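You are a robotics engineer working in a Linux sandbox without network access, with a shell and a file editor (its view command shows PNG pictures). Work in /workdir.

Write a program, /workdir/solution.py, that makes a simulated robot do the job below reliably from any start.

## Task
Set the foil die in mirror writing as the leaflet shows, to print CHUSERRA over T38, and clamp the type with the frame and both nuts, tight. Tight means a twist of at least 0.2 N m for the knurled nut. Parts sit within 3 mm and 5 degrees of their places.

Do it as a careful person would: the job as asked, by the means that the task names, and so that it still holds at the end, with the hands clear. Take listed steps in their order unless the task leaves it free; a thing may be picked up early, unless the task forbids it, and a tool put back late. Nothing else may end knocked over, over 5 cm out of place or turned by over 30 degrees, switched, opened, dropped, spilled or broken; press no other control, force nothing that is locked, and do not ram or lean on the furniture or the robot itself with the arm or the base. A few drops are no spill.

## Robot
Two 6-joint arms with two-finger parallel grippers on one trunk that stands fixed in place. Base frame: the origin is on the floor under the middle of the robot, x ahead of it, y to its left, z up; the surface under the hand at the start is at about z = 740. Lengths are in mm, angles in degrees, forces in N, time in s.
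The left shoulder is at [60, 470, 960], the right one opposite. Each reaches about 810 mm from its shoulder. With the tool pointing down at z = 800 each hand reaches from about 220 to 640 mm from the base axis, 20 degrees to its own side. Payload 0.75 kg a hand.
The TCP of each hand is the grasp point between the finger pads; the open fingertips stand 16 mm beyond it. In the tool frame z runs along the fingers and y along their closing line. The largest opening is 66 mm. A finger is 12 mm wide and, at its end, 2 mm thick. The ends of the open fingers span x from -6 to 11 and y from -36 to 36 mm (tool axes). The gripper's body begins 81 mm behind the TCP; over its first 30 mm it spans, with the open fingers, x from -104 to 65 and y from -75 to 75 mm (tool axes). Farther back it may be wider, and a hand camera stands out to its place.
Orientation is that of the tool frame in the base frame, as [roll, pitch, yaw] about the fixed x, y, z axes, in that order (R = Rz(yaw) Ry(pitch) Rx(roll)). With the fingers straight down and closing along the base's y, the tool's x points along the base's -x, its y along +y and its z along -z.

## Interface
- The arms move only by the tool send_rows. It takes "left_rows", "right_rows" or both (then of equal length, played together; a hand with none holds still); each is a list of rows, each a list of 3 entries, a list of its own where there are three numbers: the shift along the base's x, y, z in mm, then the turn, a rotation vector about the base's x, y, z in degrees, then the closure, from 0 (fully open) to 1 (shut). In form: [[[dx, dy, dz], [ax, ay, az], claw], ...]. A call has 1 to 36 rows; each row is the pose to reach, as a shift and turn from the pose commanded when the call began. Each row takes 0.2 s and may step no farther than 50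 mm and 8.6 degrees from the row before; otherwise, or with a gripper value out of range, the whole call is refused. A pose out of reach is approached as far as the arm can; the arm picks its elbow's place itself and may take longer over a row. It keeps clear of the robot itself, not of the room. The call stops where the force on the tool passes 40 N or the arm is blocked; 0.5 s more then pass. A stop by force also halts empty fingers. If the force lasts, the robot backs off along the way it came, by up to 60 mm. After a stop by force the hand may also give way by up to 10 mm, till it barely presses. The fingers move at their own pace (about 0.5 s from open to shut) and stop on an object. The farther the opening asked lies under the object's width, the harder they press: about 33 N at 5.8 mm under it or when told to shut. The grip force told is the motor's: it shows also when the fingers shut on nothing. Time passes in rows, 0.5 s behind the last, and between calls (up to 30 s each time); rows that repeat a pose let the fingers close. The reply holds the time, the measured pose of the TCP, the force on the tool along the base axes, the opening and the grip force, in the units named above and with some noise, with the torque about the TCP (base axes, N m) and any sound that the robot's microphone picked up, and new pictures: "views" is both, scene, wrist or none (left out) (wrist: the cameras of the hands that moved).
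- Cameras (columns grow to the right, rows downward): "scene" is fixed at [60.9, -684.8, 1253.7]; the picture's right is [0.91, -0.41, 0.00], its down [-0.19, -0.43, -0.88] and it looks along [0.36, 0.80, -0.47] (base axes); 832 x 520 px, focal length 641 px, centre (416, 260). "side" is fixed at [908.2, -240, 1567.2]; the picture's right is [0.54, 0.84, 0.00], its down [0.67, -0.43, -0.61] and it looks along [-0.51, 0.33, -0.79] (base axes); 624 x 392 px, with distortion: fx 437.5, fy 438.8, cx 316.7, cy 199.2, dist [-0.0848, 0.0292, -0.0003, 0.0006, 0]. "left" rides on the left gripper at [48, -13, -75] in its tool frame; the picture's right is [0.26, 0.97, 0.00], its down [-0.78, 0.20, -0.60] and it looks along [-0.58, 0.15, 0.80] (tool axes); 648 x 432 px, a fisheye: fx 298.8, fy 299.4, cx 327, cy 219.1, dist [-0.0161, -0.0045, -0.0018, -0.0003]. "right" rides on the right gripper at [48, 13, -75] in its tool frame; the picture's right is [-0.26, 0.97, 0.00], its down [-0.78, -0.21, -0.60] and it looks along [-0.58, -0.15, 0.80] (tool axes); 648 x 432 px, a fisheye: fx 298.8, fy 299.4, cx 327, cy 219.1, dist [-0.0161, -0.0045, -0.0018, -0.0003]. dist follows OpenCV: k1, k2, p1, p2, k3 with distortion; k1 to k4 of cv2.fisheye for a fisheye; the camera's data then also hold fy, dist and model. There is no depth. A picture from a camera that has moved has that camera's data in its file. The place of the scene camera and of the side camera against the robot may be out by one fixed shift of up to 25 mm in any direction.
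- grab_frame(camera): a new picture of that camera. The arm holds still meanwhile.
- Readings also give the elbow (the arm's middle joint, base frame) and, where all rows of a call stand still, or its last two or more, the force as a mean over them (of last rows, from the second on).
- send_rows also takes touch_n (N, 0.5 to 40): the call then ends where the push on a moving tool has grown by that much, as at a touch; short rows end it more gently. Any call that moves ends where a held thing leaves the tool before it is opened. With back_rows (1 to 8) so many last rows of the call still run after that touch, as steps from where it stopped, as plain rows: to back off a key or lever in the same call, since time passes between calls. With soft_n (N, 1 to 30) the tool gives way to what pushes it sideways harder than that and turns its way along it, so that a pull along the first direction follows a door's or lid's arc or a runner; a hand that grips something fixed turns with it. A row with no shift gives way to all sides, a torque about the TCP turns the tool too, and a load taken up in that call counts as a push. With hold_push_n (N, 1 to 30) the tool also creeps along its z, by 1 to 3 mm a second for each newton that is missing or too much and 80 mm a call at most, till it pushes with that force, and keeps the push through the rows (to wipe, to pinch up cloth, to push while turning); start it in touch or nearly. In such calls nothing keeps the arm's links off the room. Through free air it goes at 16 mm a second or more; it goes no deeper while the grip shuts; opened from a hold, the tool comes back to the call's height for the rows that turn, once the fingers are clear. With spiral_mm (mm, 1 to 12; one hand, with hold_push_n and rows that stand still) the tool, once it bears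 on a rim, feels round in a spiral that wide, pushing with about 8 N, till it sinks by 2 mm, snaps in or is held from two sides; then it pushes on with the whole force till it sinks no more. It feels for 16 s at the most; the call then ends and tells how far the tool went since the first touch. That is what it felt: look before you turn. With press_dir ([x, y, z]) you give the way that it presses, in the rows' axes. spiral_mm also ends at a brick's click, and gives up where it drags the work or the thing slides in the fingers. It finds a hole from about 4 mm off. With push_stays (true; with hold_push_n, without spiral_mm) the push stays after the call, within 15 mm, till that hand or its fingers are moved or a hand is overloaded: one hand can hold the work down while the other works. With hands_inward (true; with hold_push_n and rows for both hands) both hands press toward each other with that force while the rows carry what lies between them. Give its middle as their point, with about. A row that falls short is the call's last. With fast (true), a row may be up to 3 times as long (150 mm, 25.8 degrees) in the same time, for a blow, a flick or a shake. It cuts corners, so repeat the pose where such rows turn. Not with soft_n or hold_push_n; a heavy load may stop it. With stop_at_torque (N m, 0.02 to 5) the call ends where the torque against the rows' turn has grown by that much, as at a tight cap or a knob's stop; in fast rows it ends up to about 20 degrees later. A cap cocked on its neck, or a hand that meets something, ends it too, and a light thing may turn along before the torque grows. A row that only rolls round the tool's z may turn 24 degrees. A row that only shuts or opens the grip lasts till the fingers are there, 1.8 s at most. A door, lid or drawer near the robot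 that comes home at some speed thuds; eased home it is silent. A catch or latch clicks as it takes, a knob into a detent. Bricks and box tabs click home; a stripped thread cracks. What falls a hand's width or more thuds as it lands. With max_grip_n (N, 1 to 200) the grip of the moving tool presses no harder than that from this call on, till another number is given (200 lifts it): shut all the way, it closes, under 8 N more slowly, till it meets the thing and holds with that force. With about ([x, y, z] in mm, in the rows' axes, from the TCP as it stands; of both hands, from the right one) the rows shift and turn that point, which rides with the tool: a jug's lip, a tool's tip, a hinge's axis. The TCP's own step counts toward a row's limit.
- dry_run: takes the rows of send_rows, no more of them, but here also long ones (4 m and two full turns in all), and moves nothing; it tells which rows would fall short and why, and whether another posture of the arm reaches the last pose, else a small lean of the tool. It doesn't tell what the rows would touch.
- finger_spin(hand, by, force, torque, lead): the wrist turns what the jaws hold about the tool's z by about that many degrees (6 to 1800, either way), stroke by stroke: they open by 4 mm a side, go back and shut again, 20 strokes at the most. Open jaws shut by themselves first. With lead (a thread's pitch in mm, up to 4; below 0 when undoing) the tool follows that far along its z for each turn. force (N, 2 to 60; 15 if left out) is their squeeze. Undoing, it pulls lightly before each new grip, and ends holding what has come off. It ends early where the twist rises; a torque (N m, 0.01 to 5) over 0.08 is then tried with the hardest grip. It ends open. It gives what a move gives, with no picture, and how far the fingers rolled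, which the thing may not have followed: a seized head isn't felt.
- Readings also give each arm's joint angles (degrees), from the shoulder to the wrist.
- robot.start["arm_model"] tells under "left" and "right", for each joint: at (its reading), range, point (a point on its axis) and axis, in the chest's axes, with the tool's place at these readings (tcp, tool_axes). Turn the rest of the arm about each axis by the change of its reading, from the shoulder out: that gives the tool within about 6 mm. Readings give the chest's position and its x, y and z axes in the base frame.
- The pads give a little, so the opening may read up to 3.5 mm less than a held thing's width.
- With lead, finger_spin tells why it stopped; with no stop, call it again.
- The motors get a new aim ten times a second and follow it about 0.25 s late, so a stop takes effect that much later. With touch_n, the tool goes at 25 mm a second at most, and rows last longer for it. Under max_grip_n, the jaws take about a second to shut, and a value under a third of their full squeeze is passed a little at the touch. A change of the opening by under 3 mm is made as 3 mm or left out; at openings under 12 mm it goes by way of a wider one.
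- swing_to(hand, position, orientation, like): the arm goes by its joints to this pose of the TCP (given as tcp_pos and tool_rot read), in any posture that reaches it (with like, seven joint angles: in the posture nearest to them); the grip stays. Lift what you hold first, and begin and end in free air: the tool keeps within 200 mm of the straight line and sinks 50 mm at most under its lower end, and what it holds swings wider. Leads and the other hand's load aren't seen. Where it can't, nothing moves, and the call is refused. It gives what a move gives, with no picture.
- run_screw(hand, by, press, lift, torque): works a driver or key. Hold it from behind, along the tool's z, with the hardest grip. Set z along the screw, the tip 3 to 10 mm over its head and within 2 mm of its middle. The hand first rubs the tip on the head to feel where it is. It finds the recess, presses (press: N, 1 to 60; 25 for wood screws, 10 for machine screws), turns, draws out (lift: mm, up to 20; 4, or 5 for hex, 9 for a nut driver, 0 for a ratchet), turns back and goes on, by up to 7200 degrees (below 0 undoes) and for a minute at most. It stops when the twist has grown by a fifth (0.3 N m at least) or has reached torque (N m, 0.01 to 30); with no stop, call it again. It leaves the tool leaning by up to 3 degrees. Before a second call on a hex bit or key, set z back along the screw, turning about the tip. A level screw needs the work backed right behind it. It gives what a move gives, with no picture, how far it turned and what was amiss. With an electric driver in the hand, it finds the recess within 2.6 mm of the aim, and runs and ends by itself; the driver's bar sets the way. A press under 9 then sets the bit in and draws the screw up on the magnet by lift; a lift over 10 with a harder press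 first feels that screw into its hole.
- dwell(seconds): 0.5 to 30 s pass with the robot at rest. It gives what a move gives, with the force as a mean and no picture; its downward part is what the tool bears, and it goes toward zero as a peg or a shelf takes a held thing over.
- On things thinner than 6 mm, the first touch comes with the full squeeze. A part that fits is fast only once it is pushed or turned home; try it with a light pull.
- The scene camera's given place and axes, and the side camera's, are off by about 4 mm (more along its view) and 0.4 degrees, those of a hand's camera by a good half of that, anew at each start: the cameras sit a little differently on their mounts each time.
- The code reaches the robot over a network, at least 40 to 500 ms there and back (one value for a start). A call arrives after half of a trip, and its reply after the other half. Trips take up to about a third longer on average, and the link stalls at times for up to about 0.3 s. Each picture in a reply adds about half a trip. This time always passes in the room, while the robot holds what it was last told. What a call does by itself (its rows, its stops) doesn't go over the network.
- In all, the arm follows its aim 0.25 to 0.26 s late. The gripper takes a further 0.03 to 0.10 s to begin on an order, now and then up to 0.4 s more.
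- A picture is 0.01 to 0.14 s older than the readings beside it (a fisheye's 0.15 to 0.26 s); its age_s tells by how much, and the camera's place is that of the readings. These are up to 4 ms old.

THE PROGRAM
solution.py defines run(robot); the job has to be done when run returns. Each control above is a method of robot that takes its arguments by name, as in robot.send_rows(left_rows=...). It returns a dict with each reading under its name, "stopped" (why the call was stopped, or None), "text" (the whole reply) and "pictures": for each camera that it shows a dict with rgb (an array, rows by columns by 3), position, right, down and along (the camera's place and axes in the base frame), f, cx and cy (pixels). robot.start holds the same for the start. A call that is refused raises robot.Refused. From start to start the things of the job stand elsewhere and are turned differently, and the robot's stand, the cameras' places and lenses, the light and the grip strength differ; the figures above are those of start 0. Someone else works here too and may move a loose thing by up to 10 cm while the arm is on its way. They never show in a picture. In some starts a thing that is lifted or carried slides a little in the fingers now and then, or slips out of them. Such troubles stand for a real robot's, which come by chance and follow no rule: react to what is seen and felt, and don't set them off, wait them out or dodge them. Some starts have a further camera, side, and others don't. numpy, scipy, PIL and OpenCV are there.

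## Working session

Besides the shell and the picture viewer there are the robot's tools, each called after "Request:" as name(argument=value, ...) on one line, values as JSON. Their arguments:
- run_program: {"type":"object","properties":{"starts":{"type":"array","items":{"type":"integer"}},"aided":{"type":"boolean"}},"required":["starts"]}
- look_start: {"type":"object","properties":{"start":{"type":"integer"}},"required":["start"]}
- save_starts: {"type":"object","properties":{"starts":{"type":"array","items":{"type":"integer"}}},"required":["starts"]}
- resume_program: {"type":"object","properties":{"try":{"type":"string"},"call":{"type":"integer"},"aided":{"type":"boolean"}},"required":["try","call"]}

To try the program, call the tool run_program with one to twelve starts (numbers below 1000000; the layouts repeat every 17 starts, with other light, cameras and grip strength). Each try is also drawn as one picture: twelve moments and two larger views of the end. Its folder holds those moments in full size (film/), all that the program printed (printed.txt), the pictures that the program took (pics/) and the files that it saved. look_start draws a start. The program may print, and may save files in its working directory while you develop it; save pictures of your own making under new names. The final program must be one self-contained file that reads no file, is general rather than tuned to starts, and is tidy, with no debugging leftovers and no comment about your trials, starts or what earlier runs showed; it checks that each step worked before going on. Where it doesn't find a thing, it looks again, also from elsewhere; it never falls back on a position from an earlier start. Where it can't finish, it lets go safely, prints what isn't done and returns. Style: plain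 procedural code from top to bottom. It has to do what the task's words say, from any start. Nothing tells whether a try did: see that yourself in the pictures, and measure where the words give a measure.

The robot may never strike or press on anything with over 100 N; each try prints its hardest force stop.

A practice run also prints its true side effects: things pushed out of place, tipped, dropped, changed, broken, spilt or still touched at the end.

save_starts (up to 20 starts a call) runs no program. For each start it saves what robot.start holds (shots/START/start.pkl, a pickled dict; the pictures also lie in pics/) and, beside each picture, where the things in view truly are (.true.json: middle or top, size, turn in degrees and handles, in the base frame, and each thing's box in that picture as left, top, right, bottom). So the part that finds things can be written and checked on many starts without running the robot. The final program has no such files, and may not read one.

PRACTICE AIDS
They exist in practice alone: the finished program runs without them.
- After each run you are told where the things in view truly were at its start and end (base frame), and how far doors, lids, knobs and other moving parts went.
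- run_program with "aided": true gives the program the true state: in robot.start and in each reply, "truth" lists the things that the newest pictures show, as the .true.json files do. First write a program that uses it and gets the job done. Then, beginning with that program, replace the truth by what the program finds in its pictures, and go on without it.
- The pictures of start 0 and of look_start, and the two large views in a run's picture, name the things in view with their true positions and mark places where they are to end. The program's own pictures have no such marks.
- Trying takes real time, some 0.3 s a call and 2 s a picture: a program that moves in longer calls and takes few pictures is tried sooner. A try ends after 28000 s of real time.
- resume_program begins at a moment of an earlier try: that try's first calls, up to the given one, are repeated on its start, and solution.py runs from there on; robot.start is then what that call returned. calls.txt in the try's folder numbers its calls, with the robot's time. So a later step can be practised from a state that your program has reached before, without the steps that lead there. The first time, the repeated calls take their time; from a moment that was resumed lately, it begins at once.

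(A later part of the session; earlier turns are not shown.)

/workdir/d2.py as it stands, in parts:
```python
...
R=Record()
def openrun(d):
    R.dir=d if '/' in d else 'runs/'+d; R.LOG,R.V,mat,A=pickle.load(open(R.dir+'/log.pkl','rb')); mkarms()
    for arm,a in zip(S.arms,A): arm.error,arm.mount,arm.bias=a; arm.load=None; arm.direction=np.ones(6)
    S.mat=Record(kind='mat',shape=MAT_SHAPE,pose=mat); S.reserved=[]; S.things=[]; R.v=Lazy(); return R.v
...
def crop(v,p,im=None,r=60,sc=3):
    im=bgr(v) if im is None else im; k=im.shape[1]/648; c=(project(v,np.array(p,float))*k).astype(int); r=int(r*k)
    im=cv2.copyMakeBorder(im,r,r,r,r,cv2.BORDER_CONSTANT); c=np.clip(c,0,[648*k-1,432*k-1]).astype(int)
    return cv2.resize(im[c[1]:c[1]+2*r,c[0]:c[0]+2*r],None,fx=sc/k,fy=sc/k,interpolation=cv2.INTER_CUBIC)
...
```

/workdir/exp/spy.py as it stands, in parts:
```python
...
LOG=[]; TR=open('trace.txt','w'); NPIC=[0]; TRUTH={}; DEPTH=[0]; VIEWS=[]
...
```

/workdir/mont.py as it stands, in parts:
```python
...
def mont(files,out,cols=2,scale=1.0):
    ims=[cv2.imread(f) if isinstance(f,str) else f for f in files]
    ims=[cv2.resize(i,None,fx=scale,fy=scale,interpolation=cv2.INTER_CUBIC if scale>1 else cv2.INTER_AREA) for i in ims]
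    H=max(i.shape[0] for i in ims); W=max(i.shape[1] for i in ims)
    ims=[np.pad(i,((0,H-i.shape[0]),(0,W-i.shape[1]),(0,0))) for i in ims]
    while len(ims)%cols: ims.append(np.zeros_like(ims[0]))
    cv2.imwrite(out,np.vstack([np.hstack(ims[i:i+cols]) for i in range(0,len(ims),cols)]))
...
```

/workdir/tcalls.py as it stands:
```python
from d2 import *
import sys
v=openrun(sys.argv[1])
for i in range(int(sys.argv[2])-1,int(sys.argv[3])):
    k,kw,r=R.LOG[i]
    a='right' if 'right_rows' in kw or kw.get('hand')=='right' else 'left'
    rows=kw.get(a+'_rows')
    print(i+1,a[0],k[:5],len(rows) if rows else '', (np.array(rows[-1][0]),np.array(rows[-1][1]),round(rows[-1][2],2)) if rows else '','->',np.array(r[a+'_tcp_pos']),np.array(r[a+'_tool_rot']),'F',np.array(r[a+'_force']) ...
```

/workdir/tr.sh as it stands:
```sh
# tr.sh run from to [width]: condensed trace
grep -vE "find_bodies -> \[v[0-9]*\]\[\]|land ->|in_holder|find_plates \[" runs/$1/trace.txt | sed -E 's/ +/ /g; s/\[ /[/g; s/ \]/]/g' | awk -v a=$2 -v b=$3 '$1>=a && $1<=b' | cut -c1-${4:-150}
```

```bash
cd /workdir && grep -n "=====" runs/027_start21/trace.txt | tail -9; bash tr.sh 027_start21 560 3000 150 | grep -vE "check_type -> . True|plan_move|see_load|put_down" | awk '/stroke ->/{n++; if(n%6!=0) next} {print}' | head -90
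```

```text
155: 207  734  ===== setting type A
173: 231  816  ===== setting type T
199: 269  951  ===== setting type 3
217: 292 1025  ===== setting type 8
245: 329 1152  ===== lining up the type and putting on the frame
312: 374 1292  ===== putting on the first nut
326: 396 1369  ===== putting on the second nut
423: 561 2016  ===== tightening the first nut
458: 754 2238  ===== tightening the second nut
 561 2016 see_holder v201 <holder [398.3 46.9 767.6] yaw 89.5 lean 0 |holder d[1.3 -1.1 -0.4] yaw 90 tilt 0> s0.73
 561 2016 height_on_studs -> nut 28.3 likely 36.0 s0.62 v201 <nut [397.4 -28.4 780.8] yaw 89.5 lean 0 |nut d[0.4 -1.4 -1.2] yaw -14 tilt 180> 
 561 2016 ===== tightening the first nut
 564 2025 see_holder v202 <holder [396.5 46. 767.3] yaw 89.5 lean 0 |holder d[-0.5 -2. -0.7] yaw 90 tilt 0> s0.88
 607 2073 stroke -> 0.08 q5 -118/90 w 23.1 f 28.9 at [75.3 2. 35.] (8s)
 648 2115 stroke -> 0.09 q5 -118/90 w 24.6 f 28.9 at [75. 1.8 36.3] (6s)
 665 2136 turn_nut -> the first nut 0.19 False (180s)
 666 2140 see_holder v204 <holder [396.9 46.5 767.4] yaw 89.3 lean 0 |holder d[-1.1 -1.5 -0.6] yaw 90 tilt 0> s0.83
 695 2173 stroke -> 0.06 q5 -118/90 w 23.1 f 29.2 at [75.5 -0.1 35.3] (7s)
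 737 2217 stroke -> 0.10 q5 -118/90 w 23.1 f 29.0 at [74.8 2. 36.3] (8s)
 754 2238 see_holder v205 <holder [397. 45.8 767.7] yaw 89.4 lean 0 |holder d[-1. -2.2 -0.3] yaw 90 tilt 0> s0.88
 754 2238 height_on_studs -> nut 27.8 likely 29.0 s0.61 v205 <nut [397.8 121.1 780.5] yaw 89.4 lean 0 |nut d[-0.2 -1.9 -0.5] yaw 175 tilt 0> 
 754 2238 turn_nut -> the first nut 0.19 True (148s)
 754 2238 ===== tightening the second nut
 757 2254 see_holder v206 <holder [397.8 49.7 767.8] yaw 89.5 lean 0 |holder d[-0.2 1.7 -0.2] yaw 90 tilt 0> s0.82
 786 2288 stroke -> 0.02 q5 -14/90 w 23.1 f 29.0 at [-74.7 -1.3 38.8] (5s)
 825 2329 stroke -> 0.02 q5 -14/90 w 25.0 f 28.9 at [-73.3 -2.5 38.2] (5s)
 852 2361 turn_nut -> the second nut 0.19 False (127s)
 853 2364 see_holder v208 <holder [399. 49.4 767.6] yaw 90.2 lean 0 |holder d[-0. -0.6 -0.4] yaw 90 tilt 0> s0.95
 868 2384 stroke -> 0.04 q5 -15/90 w 24.8 f 29.2 at [-74.3 -0.2 37.8] (4s)
 910 2427 stroke -> 0.03 q5 -15/90 w 23.1 f 28.9 at [-73.5 -1.7 36.6] (7s)
 948 2467 stroke -> 0.04 q5 -38/90 w 24.8 f 28.8 at [-72.4 -0.3 35.9] (5s)
 951 2472 turn_nut -> the second nut 0.19 False (131s)
 952 2476 see_holder v210 <holder [399.4 50.5 767.4] yaw 90.8 lean 0 |holder d[-0.6 0.5 -0.6] yaw 91 tilt 0> s0.92
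 970 2501 turn_nut -> the second nut 0.19 False (26s)
 971 2505 see_holder v212 <holder [399.5 50.4 767.5] yaw 90.8 lean 0 |holder d[-0.5 0.4 -0.5] yaw 91 tilt 0> s0.91
1000 2538 stroke -> 0.02 q5 -15/90 w 23.1 f 29.2 at [-74.3 -0.7 37.2] (6s)
1042 2584 stroke -> 0.02 q5 -16/90 w 23.1 f 28.9 at [-73.5 -1. 37.1] (8s)
1069 2616 turn_nut -> the second nut 0.19 False (150s)
1070 2619 see_holder v214 <holder [399.5 50.6 767.5] yaw 90.9 lean 0 |holder d[-0.5 -0.4 -0.5] yaw 91 tilt 0> s0.92
1085 2638 stroke -> 0.04 q5 -16/90 w 23.1 f 28.6 at [-74.8 -0.2 36.4] (6s)
1109 2666 turn_nut -> the second nut 0.19 False (54s)
1110 2670 see_holder v216 <holder [399.9 51.2 767.7] yaw 91.3 lean 0 |holder d[-0.1 0.2 -0.3] yaw 91 tilt 0> s0.92
1132 2696 stroke -> 0.03 q5 -16/90 w 23.1 f 28.5 at [-74. -0.7 38.3] (6s)
1174 2741 stroke -> 0.02 q5 -16/90 w 23.1 f 29.2 at [-74. -1. 37.] (9s)
1211 2783 turn_nut -> the second nut 0.19 False (160s)
1212 2786 see_holder v218 <holder [400.3 51.9 767.5] yaw 91.5 lean 0 |holder d[0.3 0.9 -0.5] yaw 92 tilt 0> s0.89
1220 2798 stroke -> 0.04 q5 -16/90 w 25.0 f 29.8 at [-75.1 0. 36.4] (6s)
1251 2833 turn_nut -> the second nut 0.19 False (52s)
1252 2837 see_holder v220 <holder [400.7 51.9 767.5] yaw 91.9 lean 0 |holder d[-0.3 -0.1 -0.5] yaw 92 tilt 0> s0.93
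1267 2856 stroke -> 0.04 q5 -17/90 w 23.1 f 29.1 at [-74.9 -0. 36.8] (6s)
1291 2884 turn_nut -> the second nut 0.19 False (55s)
1292 2888 see_holder v222 <holder [400.5 51.7 767.2] yaw 92.2 lean 0 |holder d[-0.5 -0.3 -0.8] yaw 92 tilt 0> s0.89
1314 2914 stroke -> 0.02 q5 -17/90 w 23.1 f 28.3 at [-74.7 -0.5 36.3] (6s)
1338 2942 turn_nut -> the second nut 0.19 False (60s)
1339 2946 see_holder v224 <holder [401.1 53. 767.6] yaw 92.2 lean 0 |holder d[0.1 -0. -0.4] yaw 93 tilt 0> s0.93
1361 2972 stroke -> 0.05 q5 -17/90 w 23.1 f 28.9 at [-74.5 -0.9 37.8] (4s)
1403 3016 stroke -> 0.02 q5 -17/90 w 23.1 f 29.1 at [-73.3 -1.6 38.4] (6s)
1439 3057 turn_nut -> the second nut 0.19 False (129s)
1440 3061 see_holder v226 <holder [401. 53.2 767.3] yaw 92.8 lean 0 |holder d[-1. 0.2 -0.7] yaw 93 tilt 0> s0.92
1448 3073 stroke -> -0.00 q5 -18/90 w 23.1 f 28.3 at [-75.6 0.2 36.4] (5s)
1490 3117 stroke -> 0.07 q5 -18/90 w 23.1 f 28.8 at [-74.1 -1. 37.4] (7s)
1530 3160 stroke -> 0.05 q5 -18/90 w 23.1 f 28.2 at [-73.9 -1. 36.5] (8s)
1540 3174 turn_nut -> the second nut 0.19 False (158s)
1541 3178 see_holder v228 <holder [401.3 53.6 767.2] yaw 92.9 lean 0 |holder d[-0.7 -0.4 -0.8] yaw 93 tilt 0> s0.92
1573 3218 turn_nut -> the second nut 0.19 False (44s)
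1574 3222 see_holder v230 <holder [401.7 54. 767.5] yaw 93.0 lean 0 |holder d[-0.3 0. -0.5] yaw 93 tilt 0> s0.92
1582 3234 stroke -> 0.04 q5 -18/90 w 23.1 f 29.0 at [-74.7 -0.3 38.] (6s)
1620 3277 turn_nut -> the second nut 0.19 False (70s)
1621 3281 see_holder v232 <holder [402.4 54.7 767.4] yaw 93.4 lean 0 |holder d[0.4 -0.3 -0.6] yaw 94 tilt 0> s0.93
1629 3293 stroke -> 0.03 q5 -18/90 w 23.1 f 29.5 at [-74. -0.5 35.5] (8s)
1671 3337 stroke -> 0.00 q5 -19/90 w 23.1 f 29.3 at [-74. -0.8 36.4] (5s)
1713 3381 stroke -> 0.04 q5 -18/90 w 23.1 f 28.7 at [-74.1 -1. 36.8] (6s)
1723 3395 turn_nut -> the second nut 0.19 False (137s)
1724 3399 see_holder v234 <holder [402.9 55.6 767.4] yaw 93.9 lean 0 |holder d[-0.1 0.6 -0.6] yaw 94 tilt 0> s0.91
1760 3440 stroke -> 0.04 q5 -19/90 w 23.1 f 28.3 at [-73.6 -1. 38.3] (7s)
1784 3470 turn_nut -> the second nut 0.19 False (87s)
1785 3474 see_holder v236 <holder [403. 56.3 767.5] yaw 94.3 lean 0 |holder d[-0. 0.3 -0.5] yaw 95 tilt 0> s0.91
1807 3501 stroke -> 0.02 q5 -20/90 w 23.1 f 28.9 at [-75.1 -0.1 37.2] (5s)
1849 3544 stroke -> 0.03 q5 -20/90 w 23.1 f 29.0 at [-74.2 -1. 39.9] (6s)
1852 3550 turn_nut -> the second nut 0.19 False (92s)
1853 3554 see_holder v238 <holder [403.3 56.6 767.1] yaw 94.6 lean 0 |holder d[-0.7 -0.4 -0.9] yaw 95 tilt 0> s0.93
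1892 3600 turn_nut -> the second nut 0.19 False (55s)
1893 3604 see_holder v240 <holder [403.5 57.2 767.3] yaw 94.8 lean 0 |holder d[-0.5 0.2 -0.7] yaw 95 tilt 0> s0.93
1901 3616 stroke -> 0.04 q5 -20/90 w 23.1 f 28.7 at [-75.5 -0.5 34.9] (6s)
1943 3660 stroke -> 0.05 q5 -20/90 w 23.1 f 29.2 at [-73.7 -1. 38.4] (7s)
1980 3701 stroke -> 0.10 q5 -65/90 w 25.0 f 29.2 at [-71.8 0.9 36.5] (4s)
1988 3712 turn_nut -> the second nut 0.19 False (151s)
1989 3715 see_holder v242 <holder [404.1 58. 767.4] yaw 95.3 lean 0 |holder d[0.1 -0. -0.6] yaw 96 tilt 0> s0.90
2025 3756 stroke -> 0.03 q5 -21/90 w 23.1 f 29.0 at [-74.3 -0.9 37.7] (7s)
2067 3801 stroke -> 0.04 q5 -20/90 w 23.1 f 28.9 at [-73.5 -1. 36.4] (7s)
2086 3826 turn_nut -> the second nut 0.19 False (139s)
2087 3829 see_holder v244 <holder [404.3 58. 767.5] yaw 95.5 lean 0 |holder d[-0.7 0. -0.5] yaw 96 tilt 0> s0.91
2111 3862 stroke -> 0.04 q5 -21/90 w 24.7 f 29.1 at [-74.6 -1. 39.7] (4s)
2114 3868 turn_nut -> the second nut 0.19 False (35s)
2115 3872 see_holder v246 <holder [404.4 58.7 767.5] yaw 95.5 lean 0 |holder d[-0.6 -0.3 -0.5] yaw 96 tilt 0> s0.92
2158 3922 stroke -> 0.03 q5 -21/90 w 23.1 f 29.0 at [-74.7 -1.2 39.] (9s)
2168 3936 turn_nut -> the second nut 0.19 False (83s)
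2168 3936 holder_target -> [394.4 58.7 748.] yaw 86 from <holder [404.4 58.7 767.5] yaw 95.5 lean 0 |holder d[-0.6 -0.3 -0.5] yaw 96 tilt 0> mat [391.
2168 3936 drag 1 [-23. -0.1 0.]
```

```bash
cd /workdir && bash tr.sh 027_start21 396 561 200 | grep -vE "see_holder|plan_move|put_down" | head -70; cat runs/027_start21/printed.txt | head; ls runs/027_start21 | grep -v "^v\|state"
```

```text
 396 1369 height_on_studs -> nut 35.5 likely 36.0 s0.81 v122 <nut [397.1 121. 788.7] yaw 89.5 lean 0 |nut d[0.1 -2. -0.3] yaw -66 tilt 0> 
 396 1369 ===== putting on the second nut
 396 1369 advance <nut [465.8 -277.8 753.] yaw -3.9 lean 0 |nut d[-1.2 -1.8 0.] yaw 163 tilt 0> seat the second nut
 399 1378 still_there -> True v123 <nut [465.3 -278.3 753.] yaw -3.9 lean 0 |nut d[-1.7 -2.3 0.] yaw 163 tilt 0> 
 406 1400 pick -> True width 25.4 (18s)
 406 1400 seat_nut right seat the second nut 0
 407 1404 see_load -> v124 <nut [397.3 -21.5 833.1] yaw 59.4 lean 0 |nut d[-0.7 -1.5 0.1] yaw -134 tilt 0> hold [1.8 -0.1 17.8] 
 411 1416 feel_in right
 412 1416 STOPPED stopped in row 2 (right hand): it sank and bears again, or is held from two sides; the commanded pose is now the measured one
 415 1431 height_on_studs -> nut inf likely 36.0 s0.14 v125 <nut [397.1 -28.5 787.7] yaw 89.4 lean 0 |nut d[-1.9 -8.5 -1.3] yaw -141 tilt 45> 
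 417 1436 height_on_studs -> nut inf likely 36.0 s0.13 v126 <nut [396.8 -27.7 788.6] yaw 89.7 lean 0 |nut d[-2.2 -7.7 -0.4] yaw -141 tilt 45> 
 418 1439 height_on_studs -> nut inf likely 36.0 s0.30 v127 <nut [396.8 -27.6 791.6] yaw 89.2 lean 0 |nut d[-2.2 -7.6 2.6] yaw -141 tilt 45> 
 419 1446 height_on_studs -> nut inf likely 36.0 s0.23 v128 <nut [396.4 -28.8 780.4] yaw 89.5 lean 0 |nut d[-2.6 -8.8 -8.6] yaw -141 tilt 45> 
 419 1446 find_again <nut [396.4 -28.8 780.4] yaw 89.5 lean 0 |nut d[-2.6 -8.8 -8.6] yaw -141 tilt 45>
 419 1446 examine [396.4 -28.8 780.4]
 423 1464 find_bodies -> [v129 v130 v131][<type [398.8 -21.1 788.2] yaw 51.1 lean 180>] 
 423 1464 advance <type [398.8 -21.1 788.2] yaw 51.1 lean 180> None
 427 1482 still_there -> True v132 <type [399.6 -18.5 788.1] yaw 48.6 lean 180> 
 438 1516 find_again <type [399.6 -18.5 788.1] yaw 48.6 lean 180>
 438 1516 examine [399.6 -18.5 789.1]
 442 1539 find_bodies -> [v134 v135 v136][<type [387.8 -11.9 782.7] yaw -107.5 lean 90 |A d[8.8 -11.9 7.7] yaw 90 tilt 0>] 
 442 1539 pick -> False width 33.9 (50s)
 442 1539 advance <type [387.8 -11.9 782.7] yaw -107.5 lean 90 |A d[8.8 -11.9 7.7] yaw 90 tilt 0> None
 444 1548 still_there -> True v137 <type [387.7 -11.8 782.7] yaw -108.9 lean 90 |A d[8.7 -11.8 7.7] yaw 90 tilt 0> 
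 453 1577 find_again <type [387.7 -11.8 782.7] yaw -108.9 lean 90 |A d[8.7 -11.8 7.7] yaw 90 tilt 0>
 453 1577 examine [388.4 -12.4 782.7]
 457 1596 find_bodies -> [v139 v140 v141][] 
 457 1596 search [388.4 -12.4 758.]
 460 1607 find_bodies -> [v142 v143][] 
 463 1622 find_bodies -> [v144 v145][<nut [392.8 -17.8 788.7] yaw 160.1 lean 90 |nut d[-1.2 -1.8 -0.3] yaw 161 tilt 90>] 
 463 1622 examine [392.8 -17.8 788.7]
 467 1647 find_bodies -> [v146 v147 v148][] 
 469 1653 find_bodies -> [v149 v150][] 
 472 1667 find_bodies -> [v151 v152][] 
 475 1678 find_bodies -> [v153 v154][] 
 478 1691 find_bodies -> [v155 v156][] 
 481 1702 find_bodies -> [v157 v158][] 
 484 1714 find_bodies -> [v159 v160][] 
 487 1726 find_bodies -> [v161 v162][] 
 490 1738 find_bodies -> [v163 v164][] 
 492 1744 find_bodies -> [v165 v166][] 
 495 1757 find_bodies -> [v167 v168][] 
 497 1763 find_bodies -> [v169 v170][] 
 500 1775 find_bodies -> [v171 v172][] 
 502 1783 find_bodies -> [v173 v174][] 
 504 1792 find_bodies -> [v175 v176][] 
 507 1802 find_bodies -> [v177 v178][] 
 509 1810 find_bodies -> [v179 v180][] 
 511 1820 find_bodies -> [v181 v182][] 
 514 1829 find_bodies -> [v183 v184][] 
 516 1839 find_bodies -> [v185 v186][] 
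 518 1847 find_bodies -> [v187 v188][] 
 518 1847 pick -> False width 34.1 (249s)
 518 1847 search [396.4 -28.9 782.6]
 521 1861 find_bodies -> [v189 v190][] 
 524 1877 find_bodies -> [v191 v192][<nut [392.7 -17.7 788.6] yaw 160.3 lean 90 |nut d[-1.3 -1.7 -0.4] yaw 161 tilt 90>] (2s)
 524 1877 examine [392.7 -17.7 788.6]
 528 1902 find_bodies -> [v193 v194 v195][<nut [393.5 -17.7 788.4] yaw -19.7 lean 90 |nut d[-0.5 -1.7 -0.6] yaw 161 tilt 90>] 
 528 1902 advance <nut [393.5 -17.7 788.4] yaw -19.7 lean 90 |nut d[-0.5 -1.7 -0.6] yaw 161 tilt 90> None
 530 1920 still_there -> True v196 <nut [394.6 -16.9 788.5] yaw -19.1 lean 90 |nut d[0.6 -0.9 -0.5] yaw 161 tilt 90> 
 536 1939 pick -> True width 23.7 (28s)
 538 1948 see_load -> v197 <nut [437.7 -149.6 787.6] yaw 179.9 lean 25 |nut d[-1.3 -1.6 0.6] yaw -66 tilt 155> hold [0.3 -0.1 16.8] 
 543 1960 still_there -> True v198 <nut [439.4 -114.9 753.1] yaw 179.8 lean 0 |nut d[-0.6 -1.9 0.1] yaw -67 tilt 180> 
 543 1960 advance <nut [439.4 -114.9 753.1] yaw 179.8 lean 0 |nut d[-0.6 -1.9 0.1] yaw -67 tilt 180> seat the second nut
 545 1968 still_there -> True v199 <nut [439.8 -114.6 753.1] yaw 179.8 lean 0 |nut d[-0.2 -1.6 0.1] yaw -67 tilt 180> 
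 549 1979 pick -> True width 25.2 (13s)
 549 1979 seat_nut right seat the second nut 0
 550 1983 see_load -> v200 <nut [397.9 -22.4 833.5] yaw -120.7 lean 0 |nut d[-0.1 -1.4 0.5] yaw -8 tilt 180> hold [2.5 -0.1 17.6] 
 561 2016 height_on_studs -> nut 28.3 likely 36.0 s0.62 v201 <nut [397.4 -28.4 780.8] yaw 89.5 lean 0 |nut d[0.4 -1.4 -1.2] yaw -14 tilt 180> 
 561 2016 ===== tightening the first nut
Not done: tightening the second nut and all that follows (the holder's studs are out of reach).
calls.txt
film
film.png
log.pkl
pics
printed.txt
solution.py
trace.txt
```

```bash
cd /workdir && python3 tcalls.py 027_start21 404 415; python3 tcalls.py 027_start21 549 560; python3 - <<'EOF'
from d2 import *
v=openrun('027_start21')
print(R.LOG[411][2]['text'][:600])
EOF
for r in runs/02[347]_start*; do echo -n "$(basename $r): "; awk '/advance <nut/{n=1} n&&/pick -> True/{printf "w%s ", $7; n=0} /seat_nut .* [0-9]$/{printf "a%s ", $NF} /feel_in/{printf "FEEL "} /seat_frame .* [0-9]$/{printf "F%s ", $NF}' $r/trace.txt; echo; done
```

```text
404 r send_ 10 (array([ -0.13,  -0.12, -20.28]), array([-0.01,  0.  , -0.04]), 0.48) -> [ 469.  -274.9  766.9] [ 179.2    0.3 -155.7] F [4.7 2.1 3.6] w 34.5 
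405 r send_ 2 (array([0., 0., 0.]), array([0., 0., 0.]), 1.0) -> [ 468.8 -274.9  766.7] [ 179.2    0.3 -155.7] F [ 1.5 -1.1  6.6] w 25.4 
406 r send_ 11 (array([ 7.12,  3.58, 48.83]), array([ 1.02, -2.04,  0.08]), 1.0) -> [ 468.2 -274.8  794.6] [ 179.1    0.  -155.6] F [ 2.4  0.1 -9. ] w 25.4 
407 r send_ 17 (array([-80.46, 256.87,  38.9 ]), array([-1.48,  0.06, 63.91]), 1.0) -> [396.6 -17.5 846.7] [179.    1.  -91.9] F [-14.4 -19.2  -0.2] w 25.4 
408 r send_ 2 (array([0., 0., 0.]), array([0., 0., 0.]), 1.0) -> [396.9 -17.1 847.1] [179.1   1.1 -91.9] F [ -9.7 -12.2   0.3] w 25.0 
409 r send_ 17 (array([  0.66,  -8.02, -38.81]), array([-0.29,  0.35, -0.16]), 1.0) -> [396.7 -24.9 810.9] [179.1   0.5 -92. ] F [1.6 2.3 2.4] w 25.0 
410 r send_ 15 (array([-0.15,  0.79,  1.4 ]), array([0.23, 0.07, 0.05]), 1.0) -> [396.5 -24.1 813.5] [178.8   0.8 -91.8] F [-3.7 -5.8  2.9] w 25.0 
411 r send_ 14 (array([  0.16,   0.49, -15.19]), array([ 0.03, -0.12, -0.12]), 1.0) -> [396.8 -21.4 806.9] [179.3   1.5 -91.8] F [-2.5 -6.2 12.7] w 25.0 
412 r send_ 2 (array([0, 0, 0]), array([0, 0, 0]), 1.0) -> [396.4 -19.8 801.2] [179.6   2.6 -91.7] F [-2.5 -3.2  1.1] w 25.0 stopped in row 2 (
413 r send_ 2 (array([ 4.27,  4.78, 18.42]), array([ 1.61, -1.36, -0.22]), 1.0) -> [397.5 -19.  802.9] [179.8   2.9 -92.1] F [ 9.4 12.9 -5. ] w 25.0 
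414 r send_ 2 (array([0., 0., 0.]), array([0., 0., 0.]), 0.5) -> [397.6 -18.7 803.4] [179.8   2.9 -92.1] F [ 9.2 13.2 -4.7] w 32.9 
415 r send_ 15 (array([ 0.16,  8.36, 60.77]), array([ 1.31, -0.86, -0.52]), 0.5) -> [401.7 -10.  861.5] [-179.2    4.2  -92.6] F [-0.9 -1.8 -7.2] w 32.9 
549 r send_ 11 (array([ 5.73,  5.5 , 54.34]), array([ 1.7 , -1.78,  0.06]), 1.0) -> [ 441.7 -110.2  794.9] [ 179.2   -0.2 -151.6] F [-1.  -0.7 -8.8] w 25.2 
550 r send_ 16 (array([-51.66,  90.05,  29.96]), array([-2.25, -0.67, 59.8 ]), 1.0) -> [397.  -17.7 846.9] [179.4   0.9 -92. ] F [-4.1 -5.2  0.7] w 25.2 
551 r send_ 2 (array([0., 0., 0.]), array([0., 0., 0.]), 1.0) -> [396.7 -17.5 846.7] [179.4   0.9 -91.8] F [-0.4 -0.7  1.8] w 24.7 
552 r send_ 17 (array([ -0.47,  -7.63, -37.84]), array([-0.39,  0.07,  0.28]), 1.0) -> [396.  -23.9 811.4] [179.1   0.5 -91.7] F [-4.6 -7.   3.5] w 24.7 
553 r send_ 15 (array([0.13, 0.43, 0.99]), array([ 0.14, -0.08,  0.09]), 1.0) -> [395.7 -21.9 814.6] [179.5   0.7 -91.4] F [1.1 1.1 5.2] w 24.7 
554 r send_ 15 (array([ 0.33, -0.76, -0.94]), array([ 0.03,  0.17, -0.08]), 1.0) -> [396.8 -23.6 812.4] [179.4   0.6 -91.3] F [-3.3 -4.8  3.2] w 24.7 
555 r send_ 15 (array([-0.34,  0.25,  0.38]), array([ 0.09,  0.11, -0.14]), 1.0) -> [397.5 -22.4 814.6] [179.4   1.  -91.5] F [2.3 2.9 5.4] w 24.7 
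556 r send_ 15 (array([-0.76, -0.46, -0.94]), array([-0.15,  0.11, -0.03]), 1.0) -> [395.5 -24.4 811.6] [179.1   0.5 -91.6] F [-5.4 -8.2  2.9] w 24.7 
557 r send_ 15 (array([0.43, 0.73, 0.88]), array([ 0.15, -0.08,  0.03]), 1.0) -> [396.7 -23.2 814.1] [179.3   1.1 -91.7] F [0.7 0.7 2.8] w 24.7 
558 r send_ 14 (array([ -0.14,   0.15, -15.66]), array([-0.22,  0.04,  0.06]), 1.0) -> [396.1 -22.9 798.9] [179.3   0.7 -91.4] F [ 1.  -0.4  5.9] w 24.4 
559 r send_ 2 (array([ 3.47,  2.7 , 14.46]), array([ 0.99, -0.94,  0.02]), 1.0) -> [396.4 -22.8 799.6] [179.4   0.7 -91.4] F [ 7.7 11.6  0.5] w 24.4 
560 r send_ 2 (array([0., 0., 0.]), array([0., 0., 0.]), 0.5) -> [396.9 -22.  799.5] [179.5   0.9 -91.4] F [4.9 7.6 0.4] w 33.3 
clock: 1424.8
left_tcp_pos: [326.9, 450.3, 949.3]
left_tool_rot: [-179.6, 0.5, -179.2]
left_force: [-2.9, -1.6, -2.1]
left_mean force: [2.79, -0.21, -1.11]
left_wrist_torque: [0.1, -0.32, 0.02]
left_grip_width: 33.3
left_finger_force: 0.1
left_joint angles: [4.0, -13.2, 0.0, 126.1, 0.4, 66.7, 4.6]
left_elbow: [50.0, 471.1, 1266.1]
right_tcp_pos: [396.4, -19.8, 801.2]
right_tool_rot: [179.6, 2.6, -91.7]
right_force: [-2.5, -3.2, 1.1]
right_mean force: [1.0, 3.52, 9.32]
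right_wrist_torque: [0.29, -0.12, -0.02]
right_grip_width: 25.0
right_finger_force: 28.1
right_joint angles: [52.6, 51.6, 0.0, 
023_start1: F0 w23.0 a0 w24.6 w23.0 a0 FEEL a1 FEEL 
023_start10: 
023_start11: F0 FEEL w24.9 w24.9 a0 w24.5 a0 
023_start12: 
023_start13: 
023_start2: 
023_start3: 
023_start4: 
023_start6: F0 w23.1 a0 w24.6 w24.7 a0 
023_start7: 
023_start8: 
023_start9: 
024_start0: 
024_start10: F0 FEEL F1 w23.1 a0 w24.5 a0 FEEL 
024_start12: F0 w23.2 w24.5 a0 FEEL w23.2 a0 
024_start13: F0 w23.2 a0 w24.6 w24.6 a0 
024_start14: F0 FEEL w24.8 a0 w23.0 w23.0 a0 
024_start15: F0 F0 w23.1 a0 FEEL w24.6 w24.1 a0 
024_start16: F0 
024_start2: F0 F0 w23.4 w23.1 w24.5 a0 FEEL w24.8 a0 
024_start3: 
024_start7: F0 w24.9 a0 FEEL w24.9 w23.2 a0 FEEL 
024_start8: F0 w24.8 a0 FEEL w24.8 w24.4 a0 
024_start9: F0 FEEL w24.4 a0 w24.9 w23.2 a0 
027_start17: w24.5 
027_start18: F0 w25.1 a0 w23.6 w25.1 a0 FEEL 
027_start19: F0 w24.8 w25.0 w25.0 w25.4 a0 w25.4 a0 FEEL 
027_start20: F0 w25.2 w24.4 a0 w23.6 a0 
027_start21: F0 w25.4 a0 w25.4 a0 FEEL w23.7 w25.2 a0 
027_start22: F0 w25.3 a0 FEEL w25.0 w25.3 a0 FEEL 
027_start23: F0 FEEL w25.2 a0 w24.6 w23.5 a0 
027_start25: F0 w24.2 a0 w25.4 w23.6 a0 FEEL 
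027_start26: F0 w23.7 a0 FEEL a1 w23.7 w25.2 a0 
027_start28: F0 
027_start32: F0 w25.0 a0 w25.2 w23.6 a0 FEEL 
027_start33: F0 w23.7 a0 w23.9 a0 FEEL 
```

```bash
cd /workdir && for r in runs/02[347]_start*; do awk -v r=$(basename $r) '/seat_nut .* [0-9]$|seat_frame .* [0-9]$/{on=1; printf "\n%s %s ", r, $3} on&&/land ->/{sub(/.*miss/,""); gsub(/ +/," "); printf "m%s", $0} on&&/in_holder/{sub(/.*->/,""); gsub(/ +/," "); printf "%s", $0} /feel_in/{printf " FEEL"} /height_on_studs|Mishap/{if(on){printf " h%s",$6}; on=0}' $r/trace.txt; done | grep -v "^$" | sed 's/\[ /[/g; s/ \]/]/g; s/_start/_/; s/seat_//' | grep FEEL
```

```text
023_1 nut m [-0.1 0.1 -0.9] (17s) [-72.2 1.3 43.4]  FEEL [-75.7 -0.7 39.1] 
023_1 nut m [0.3 0.2 0.] (12s) [-73.1 2.5 41.4]  FEEL [-75.8 -1.3 37.6]  h36.7
023_11 frame m [0.2 0.5 0.] (12s) [-0.8 0. 39.2]  FEEL [-0.5 0.5 21.]  h21.4
024_10 frame m [0.7 -0.2 -0.1] (20s) [2.7 -0.1 41.1] FEEL [-0.2 -1.8 40.3]
024_10 nut m [-0.6 -0.4 -0.6] (4s) [-73.3 2.1 40.1] FEEL [-75.7 -0.9 36.4] h36.1
024_12 nut m [-0.1 -0.4 0.] (13s) [74.4 -0.6 39.8] FEEL [75.2 -0.1 36.8] h37.3
024_14 frame m [-0.6 1.5 -0.7] (20s) [0.5 1.2 39.7] FEEL [0.7 0.5 21.5] h21.5
024_15 nut m [-0.6 -0.1 -0.1] (8s) [73.1 0.8 40.2] FEEL [76.4 -0.1 36.7] h37.9
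024_2 nut m [-1. 0.5 0.8] (17s) [73.5 -1.9 40.2] FEEL [76.3 -0.2 35.] h37.3
024_7 nut m [0.2 0.1 -0.4] (3s) [72.9 1.3 38.7] FEEL [73.4 1.5 35.2] h37.1
024_7 nut m [0.1 0.3 0.2] (14s) [-73.7 0.8 39.2] FEEL [-73.9 0.4 36.1] h36.6
024_8 nut m [0.7 -0.1 0.5] (17s) [74.8 0.7 40.] FEEL [75. -0.7 36.1] h36.8
024_9 frame m [0.8 -0.2 0.2] (10s) [0.4 1.7 39.9] FEEL [0.4 0.7 21.6] h21.7
027_18 nut m [0.2 -0. 0.1] (3s) [-74. 3. 38.9] FEEL [-74.4 1.5 36.3] h37.0
027_19 nut m [-0.4 0.2 -0.7] (5s) [-74.6 -0.6 40.1] FEEL [-74.8 -0.2 36.9] h37.5
027_21 nut m [0. -0.5 0.3] (5s) [-72.6 -0.4 40.7] FEEL [-70.7 0. 34.9] hinf
027_22 nut m [0.3 0.4 0.2] (3s) [75.1 0.3 40.3] FEEL [75.9 -0.2 34.8] h37.4
027_22 nut m [0.3 -0.7 0.2] (9s) [-74.4 2.9 39.8] FEEL [-73.3 -0.4 35.4] h36.5
027_23 frame m [-0.3 0.6 -0.6] (7s) [0.7 -0.5 40.7] FEEL [1. -0.3 21.1] h21.7
027_25 nut m [-0.1 -0.2 0.8] (13s) [-75.4 0.2 38.8] FEEL [-75.7 0.2 37.5] h37.6
027_26 nut m [-3.5 2.5 -1.9] (18s) [77.8 2.5 41.9] FEEL [79. 2.7 42.]
027_32 nut m [0.1 -0.7 -0.4] (3s) [-74.3 0.7 39.7] FEEL [-76.7 -1.2 36.5] h36.7
027_33 nut m [-0.1 0.4 -0.6] (3s) [-77.2 1.2 40.5] FEEL [-73.8 -1.1 36.6] h38.0
```

```bash
cd /workdir && python3 - <<'EOF'
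from d2 import *
v=openrun('027_start21')
ims=[]
for n,p in ((123,(466,-277,755)),(199,(440,-114,755)),(124,(397,-21,833)),(200,(398,-22,833)),(125,(399,-20,789)),(126,(399,-20,789)),(193,(394,-17,789)),(194,(394,-17,789))):
    ims.append(crop(v[n],p,r=55,sc=3))
mont.mont(ims,'v/m.png',4)
EOF
```

```text
(no output)
```

View /workdir/v/m.png

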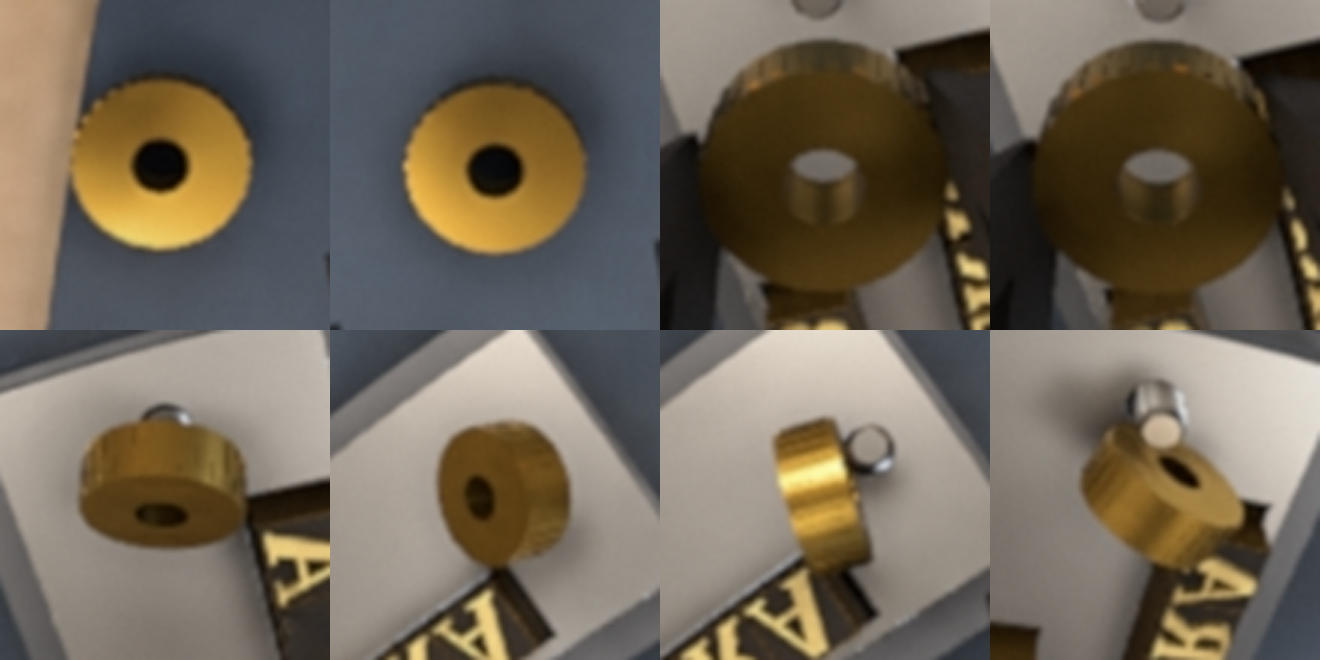

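```bash
cd /workdir; ls; wc -l p/*.py; cat build.sh
```

```text
armfit.py
both.sh
build.sh
cams13.pkl
cams13_1.0.pkl
cams13_2.2.pkl
d2.py
dev.py
dims.py
e1.py
exp
mont.py
p
p_old3
p_old5
p_old6
p_old7
p_old8
pics
plot.py
res.sh
runs
shots
solution.py
src
start0
sub.py
t.py
t1.py
tbod.py
tcal.py
tcalls.py
tcam.py
tend.py
tfin.py
tfin2.py
tfind.py
tgl.py
tgl2.py
tins.py
tlag.py
tload.py
tmem.py
tmod.py
tmod2.py
tprop.py
tr.sh
tseat.py
tslip.py
tsurv.py
tsv.py
tt.sh
v
    34 p/00_head.py
    77 p/10_geometry.py
    65 p/20_arm.py
   135 p/30_motion.py
   110 p/40_camera.py
   149 p/45_shapes.py
    89 p/50_edges.py
   300 p/55_find.py
   128 p/60_calibrate.py
   124 p/62_room.py
   122 p/65_plan.py
   117 p/70_look.py
   162 p/75_handle.py
   118 p/80_holder.py
   141 p/82_seat.py
   143 p/84_clamp.py
   143 p/90_job.py
  2157 total
# build.sh [dev tail extra] ; no args -> clean build
cat p/*.py > solution.py
if [ -n "$1" ]; then python3 - "$@" <<'PY'
import sys
t=open('exp/spy.py').read().replace("exec(open('/workdir/exp/traces.py').read()) if 0 else None\n","").replace('TRACES\n',open('exp/traces.py').read()+''.join(open(f).read() for f in sys.argv[1:] if f!='dev'))
open('solution.py','a').write(t)
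PY
fi
python3 -c "import ast;ast.parse(open('solution.py').read())"
```

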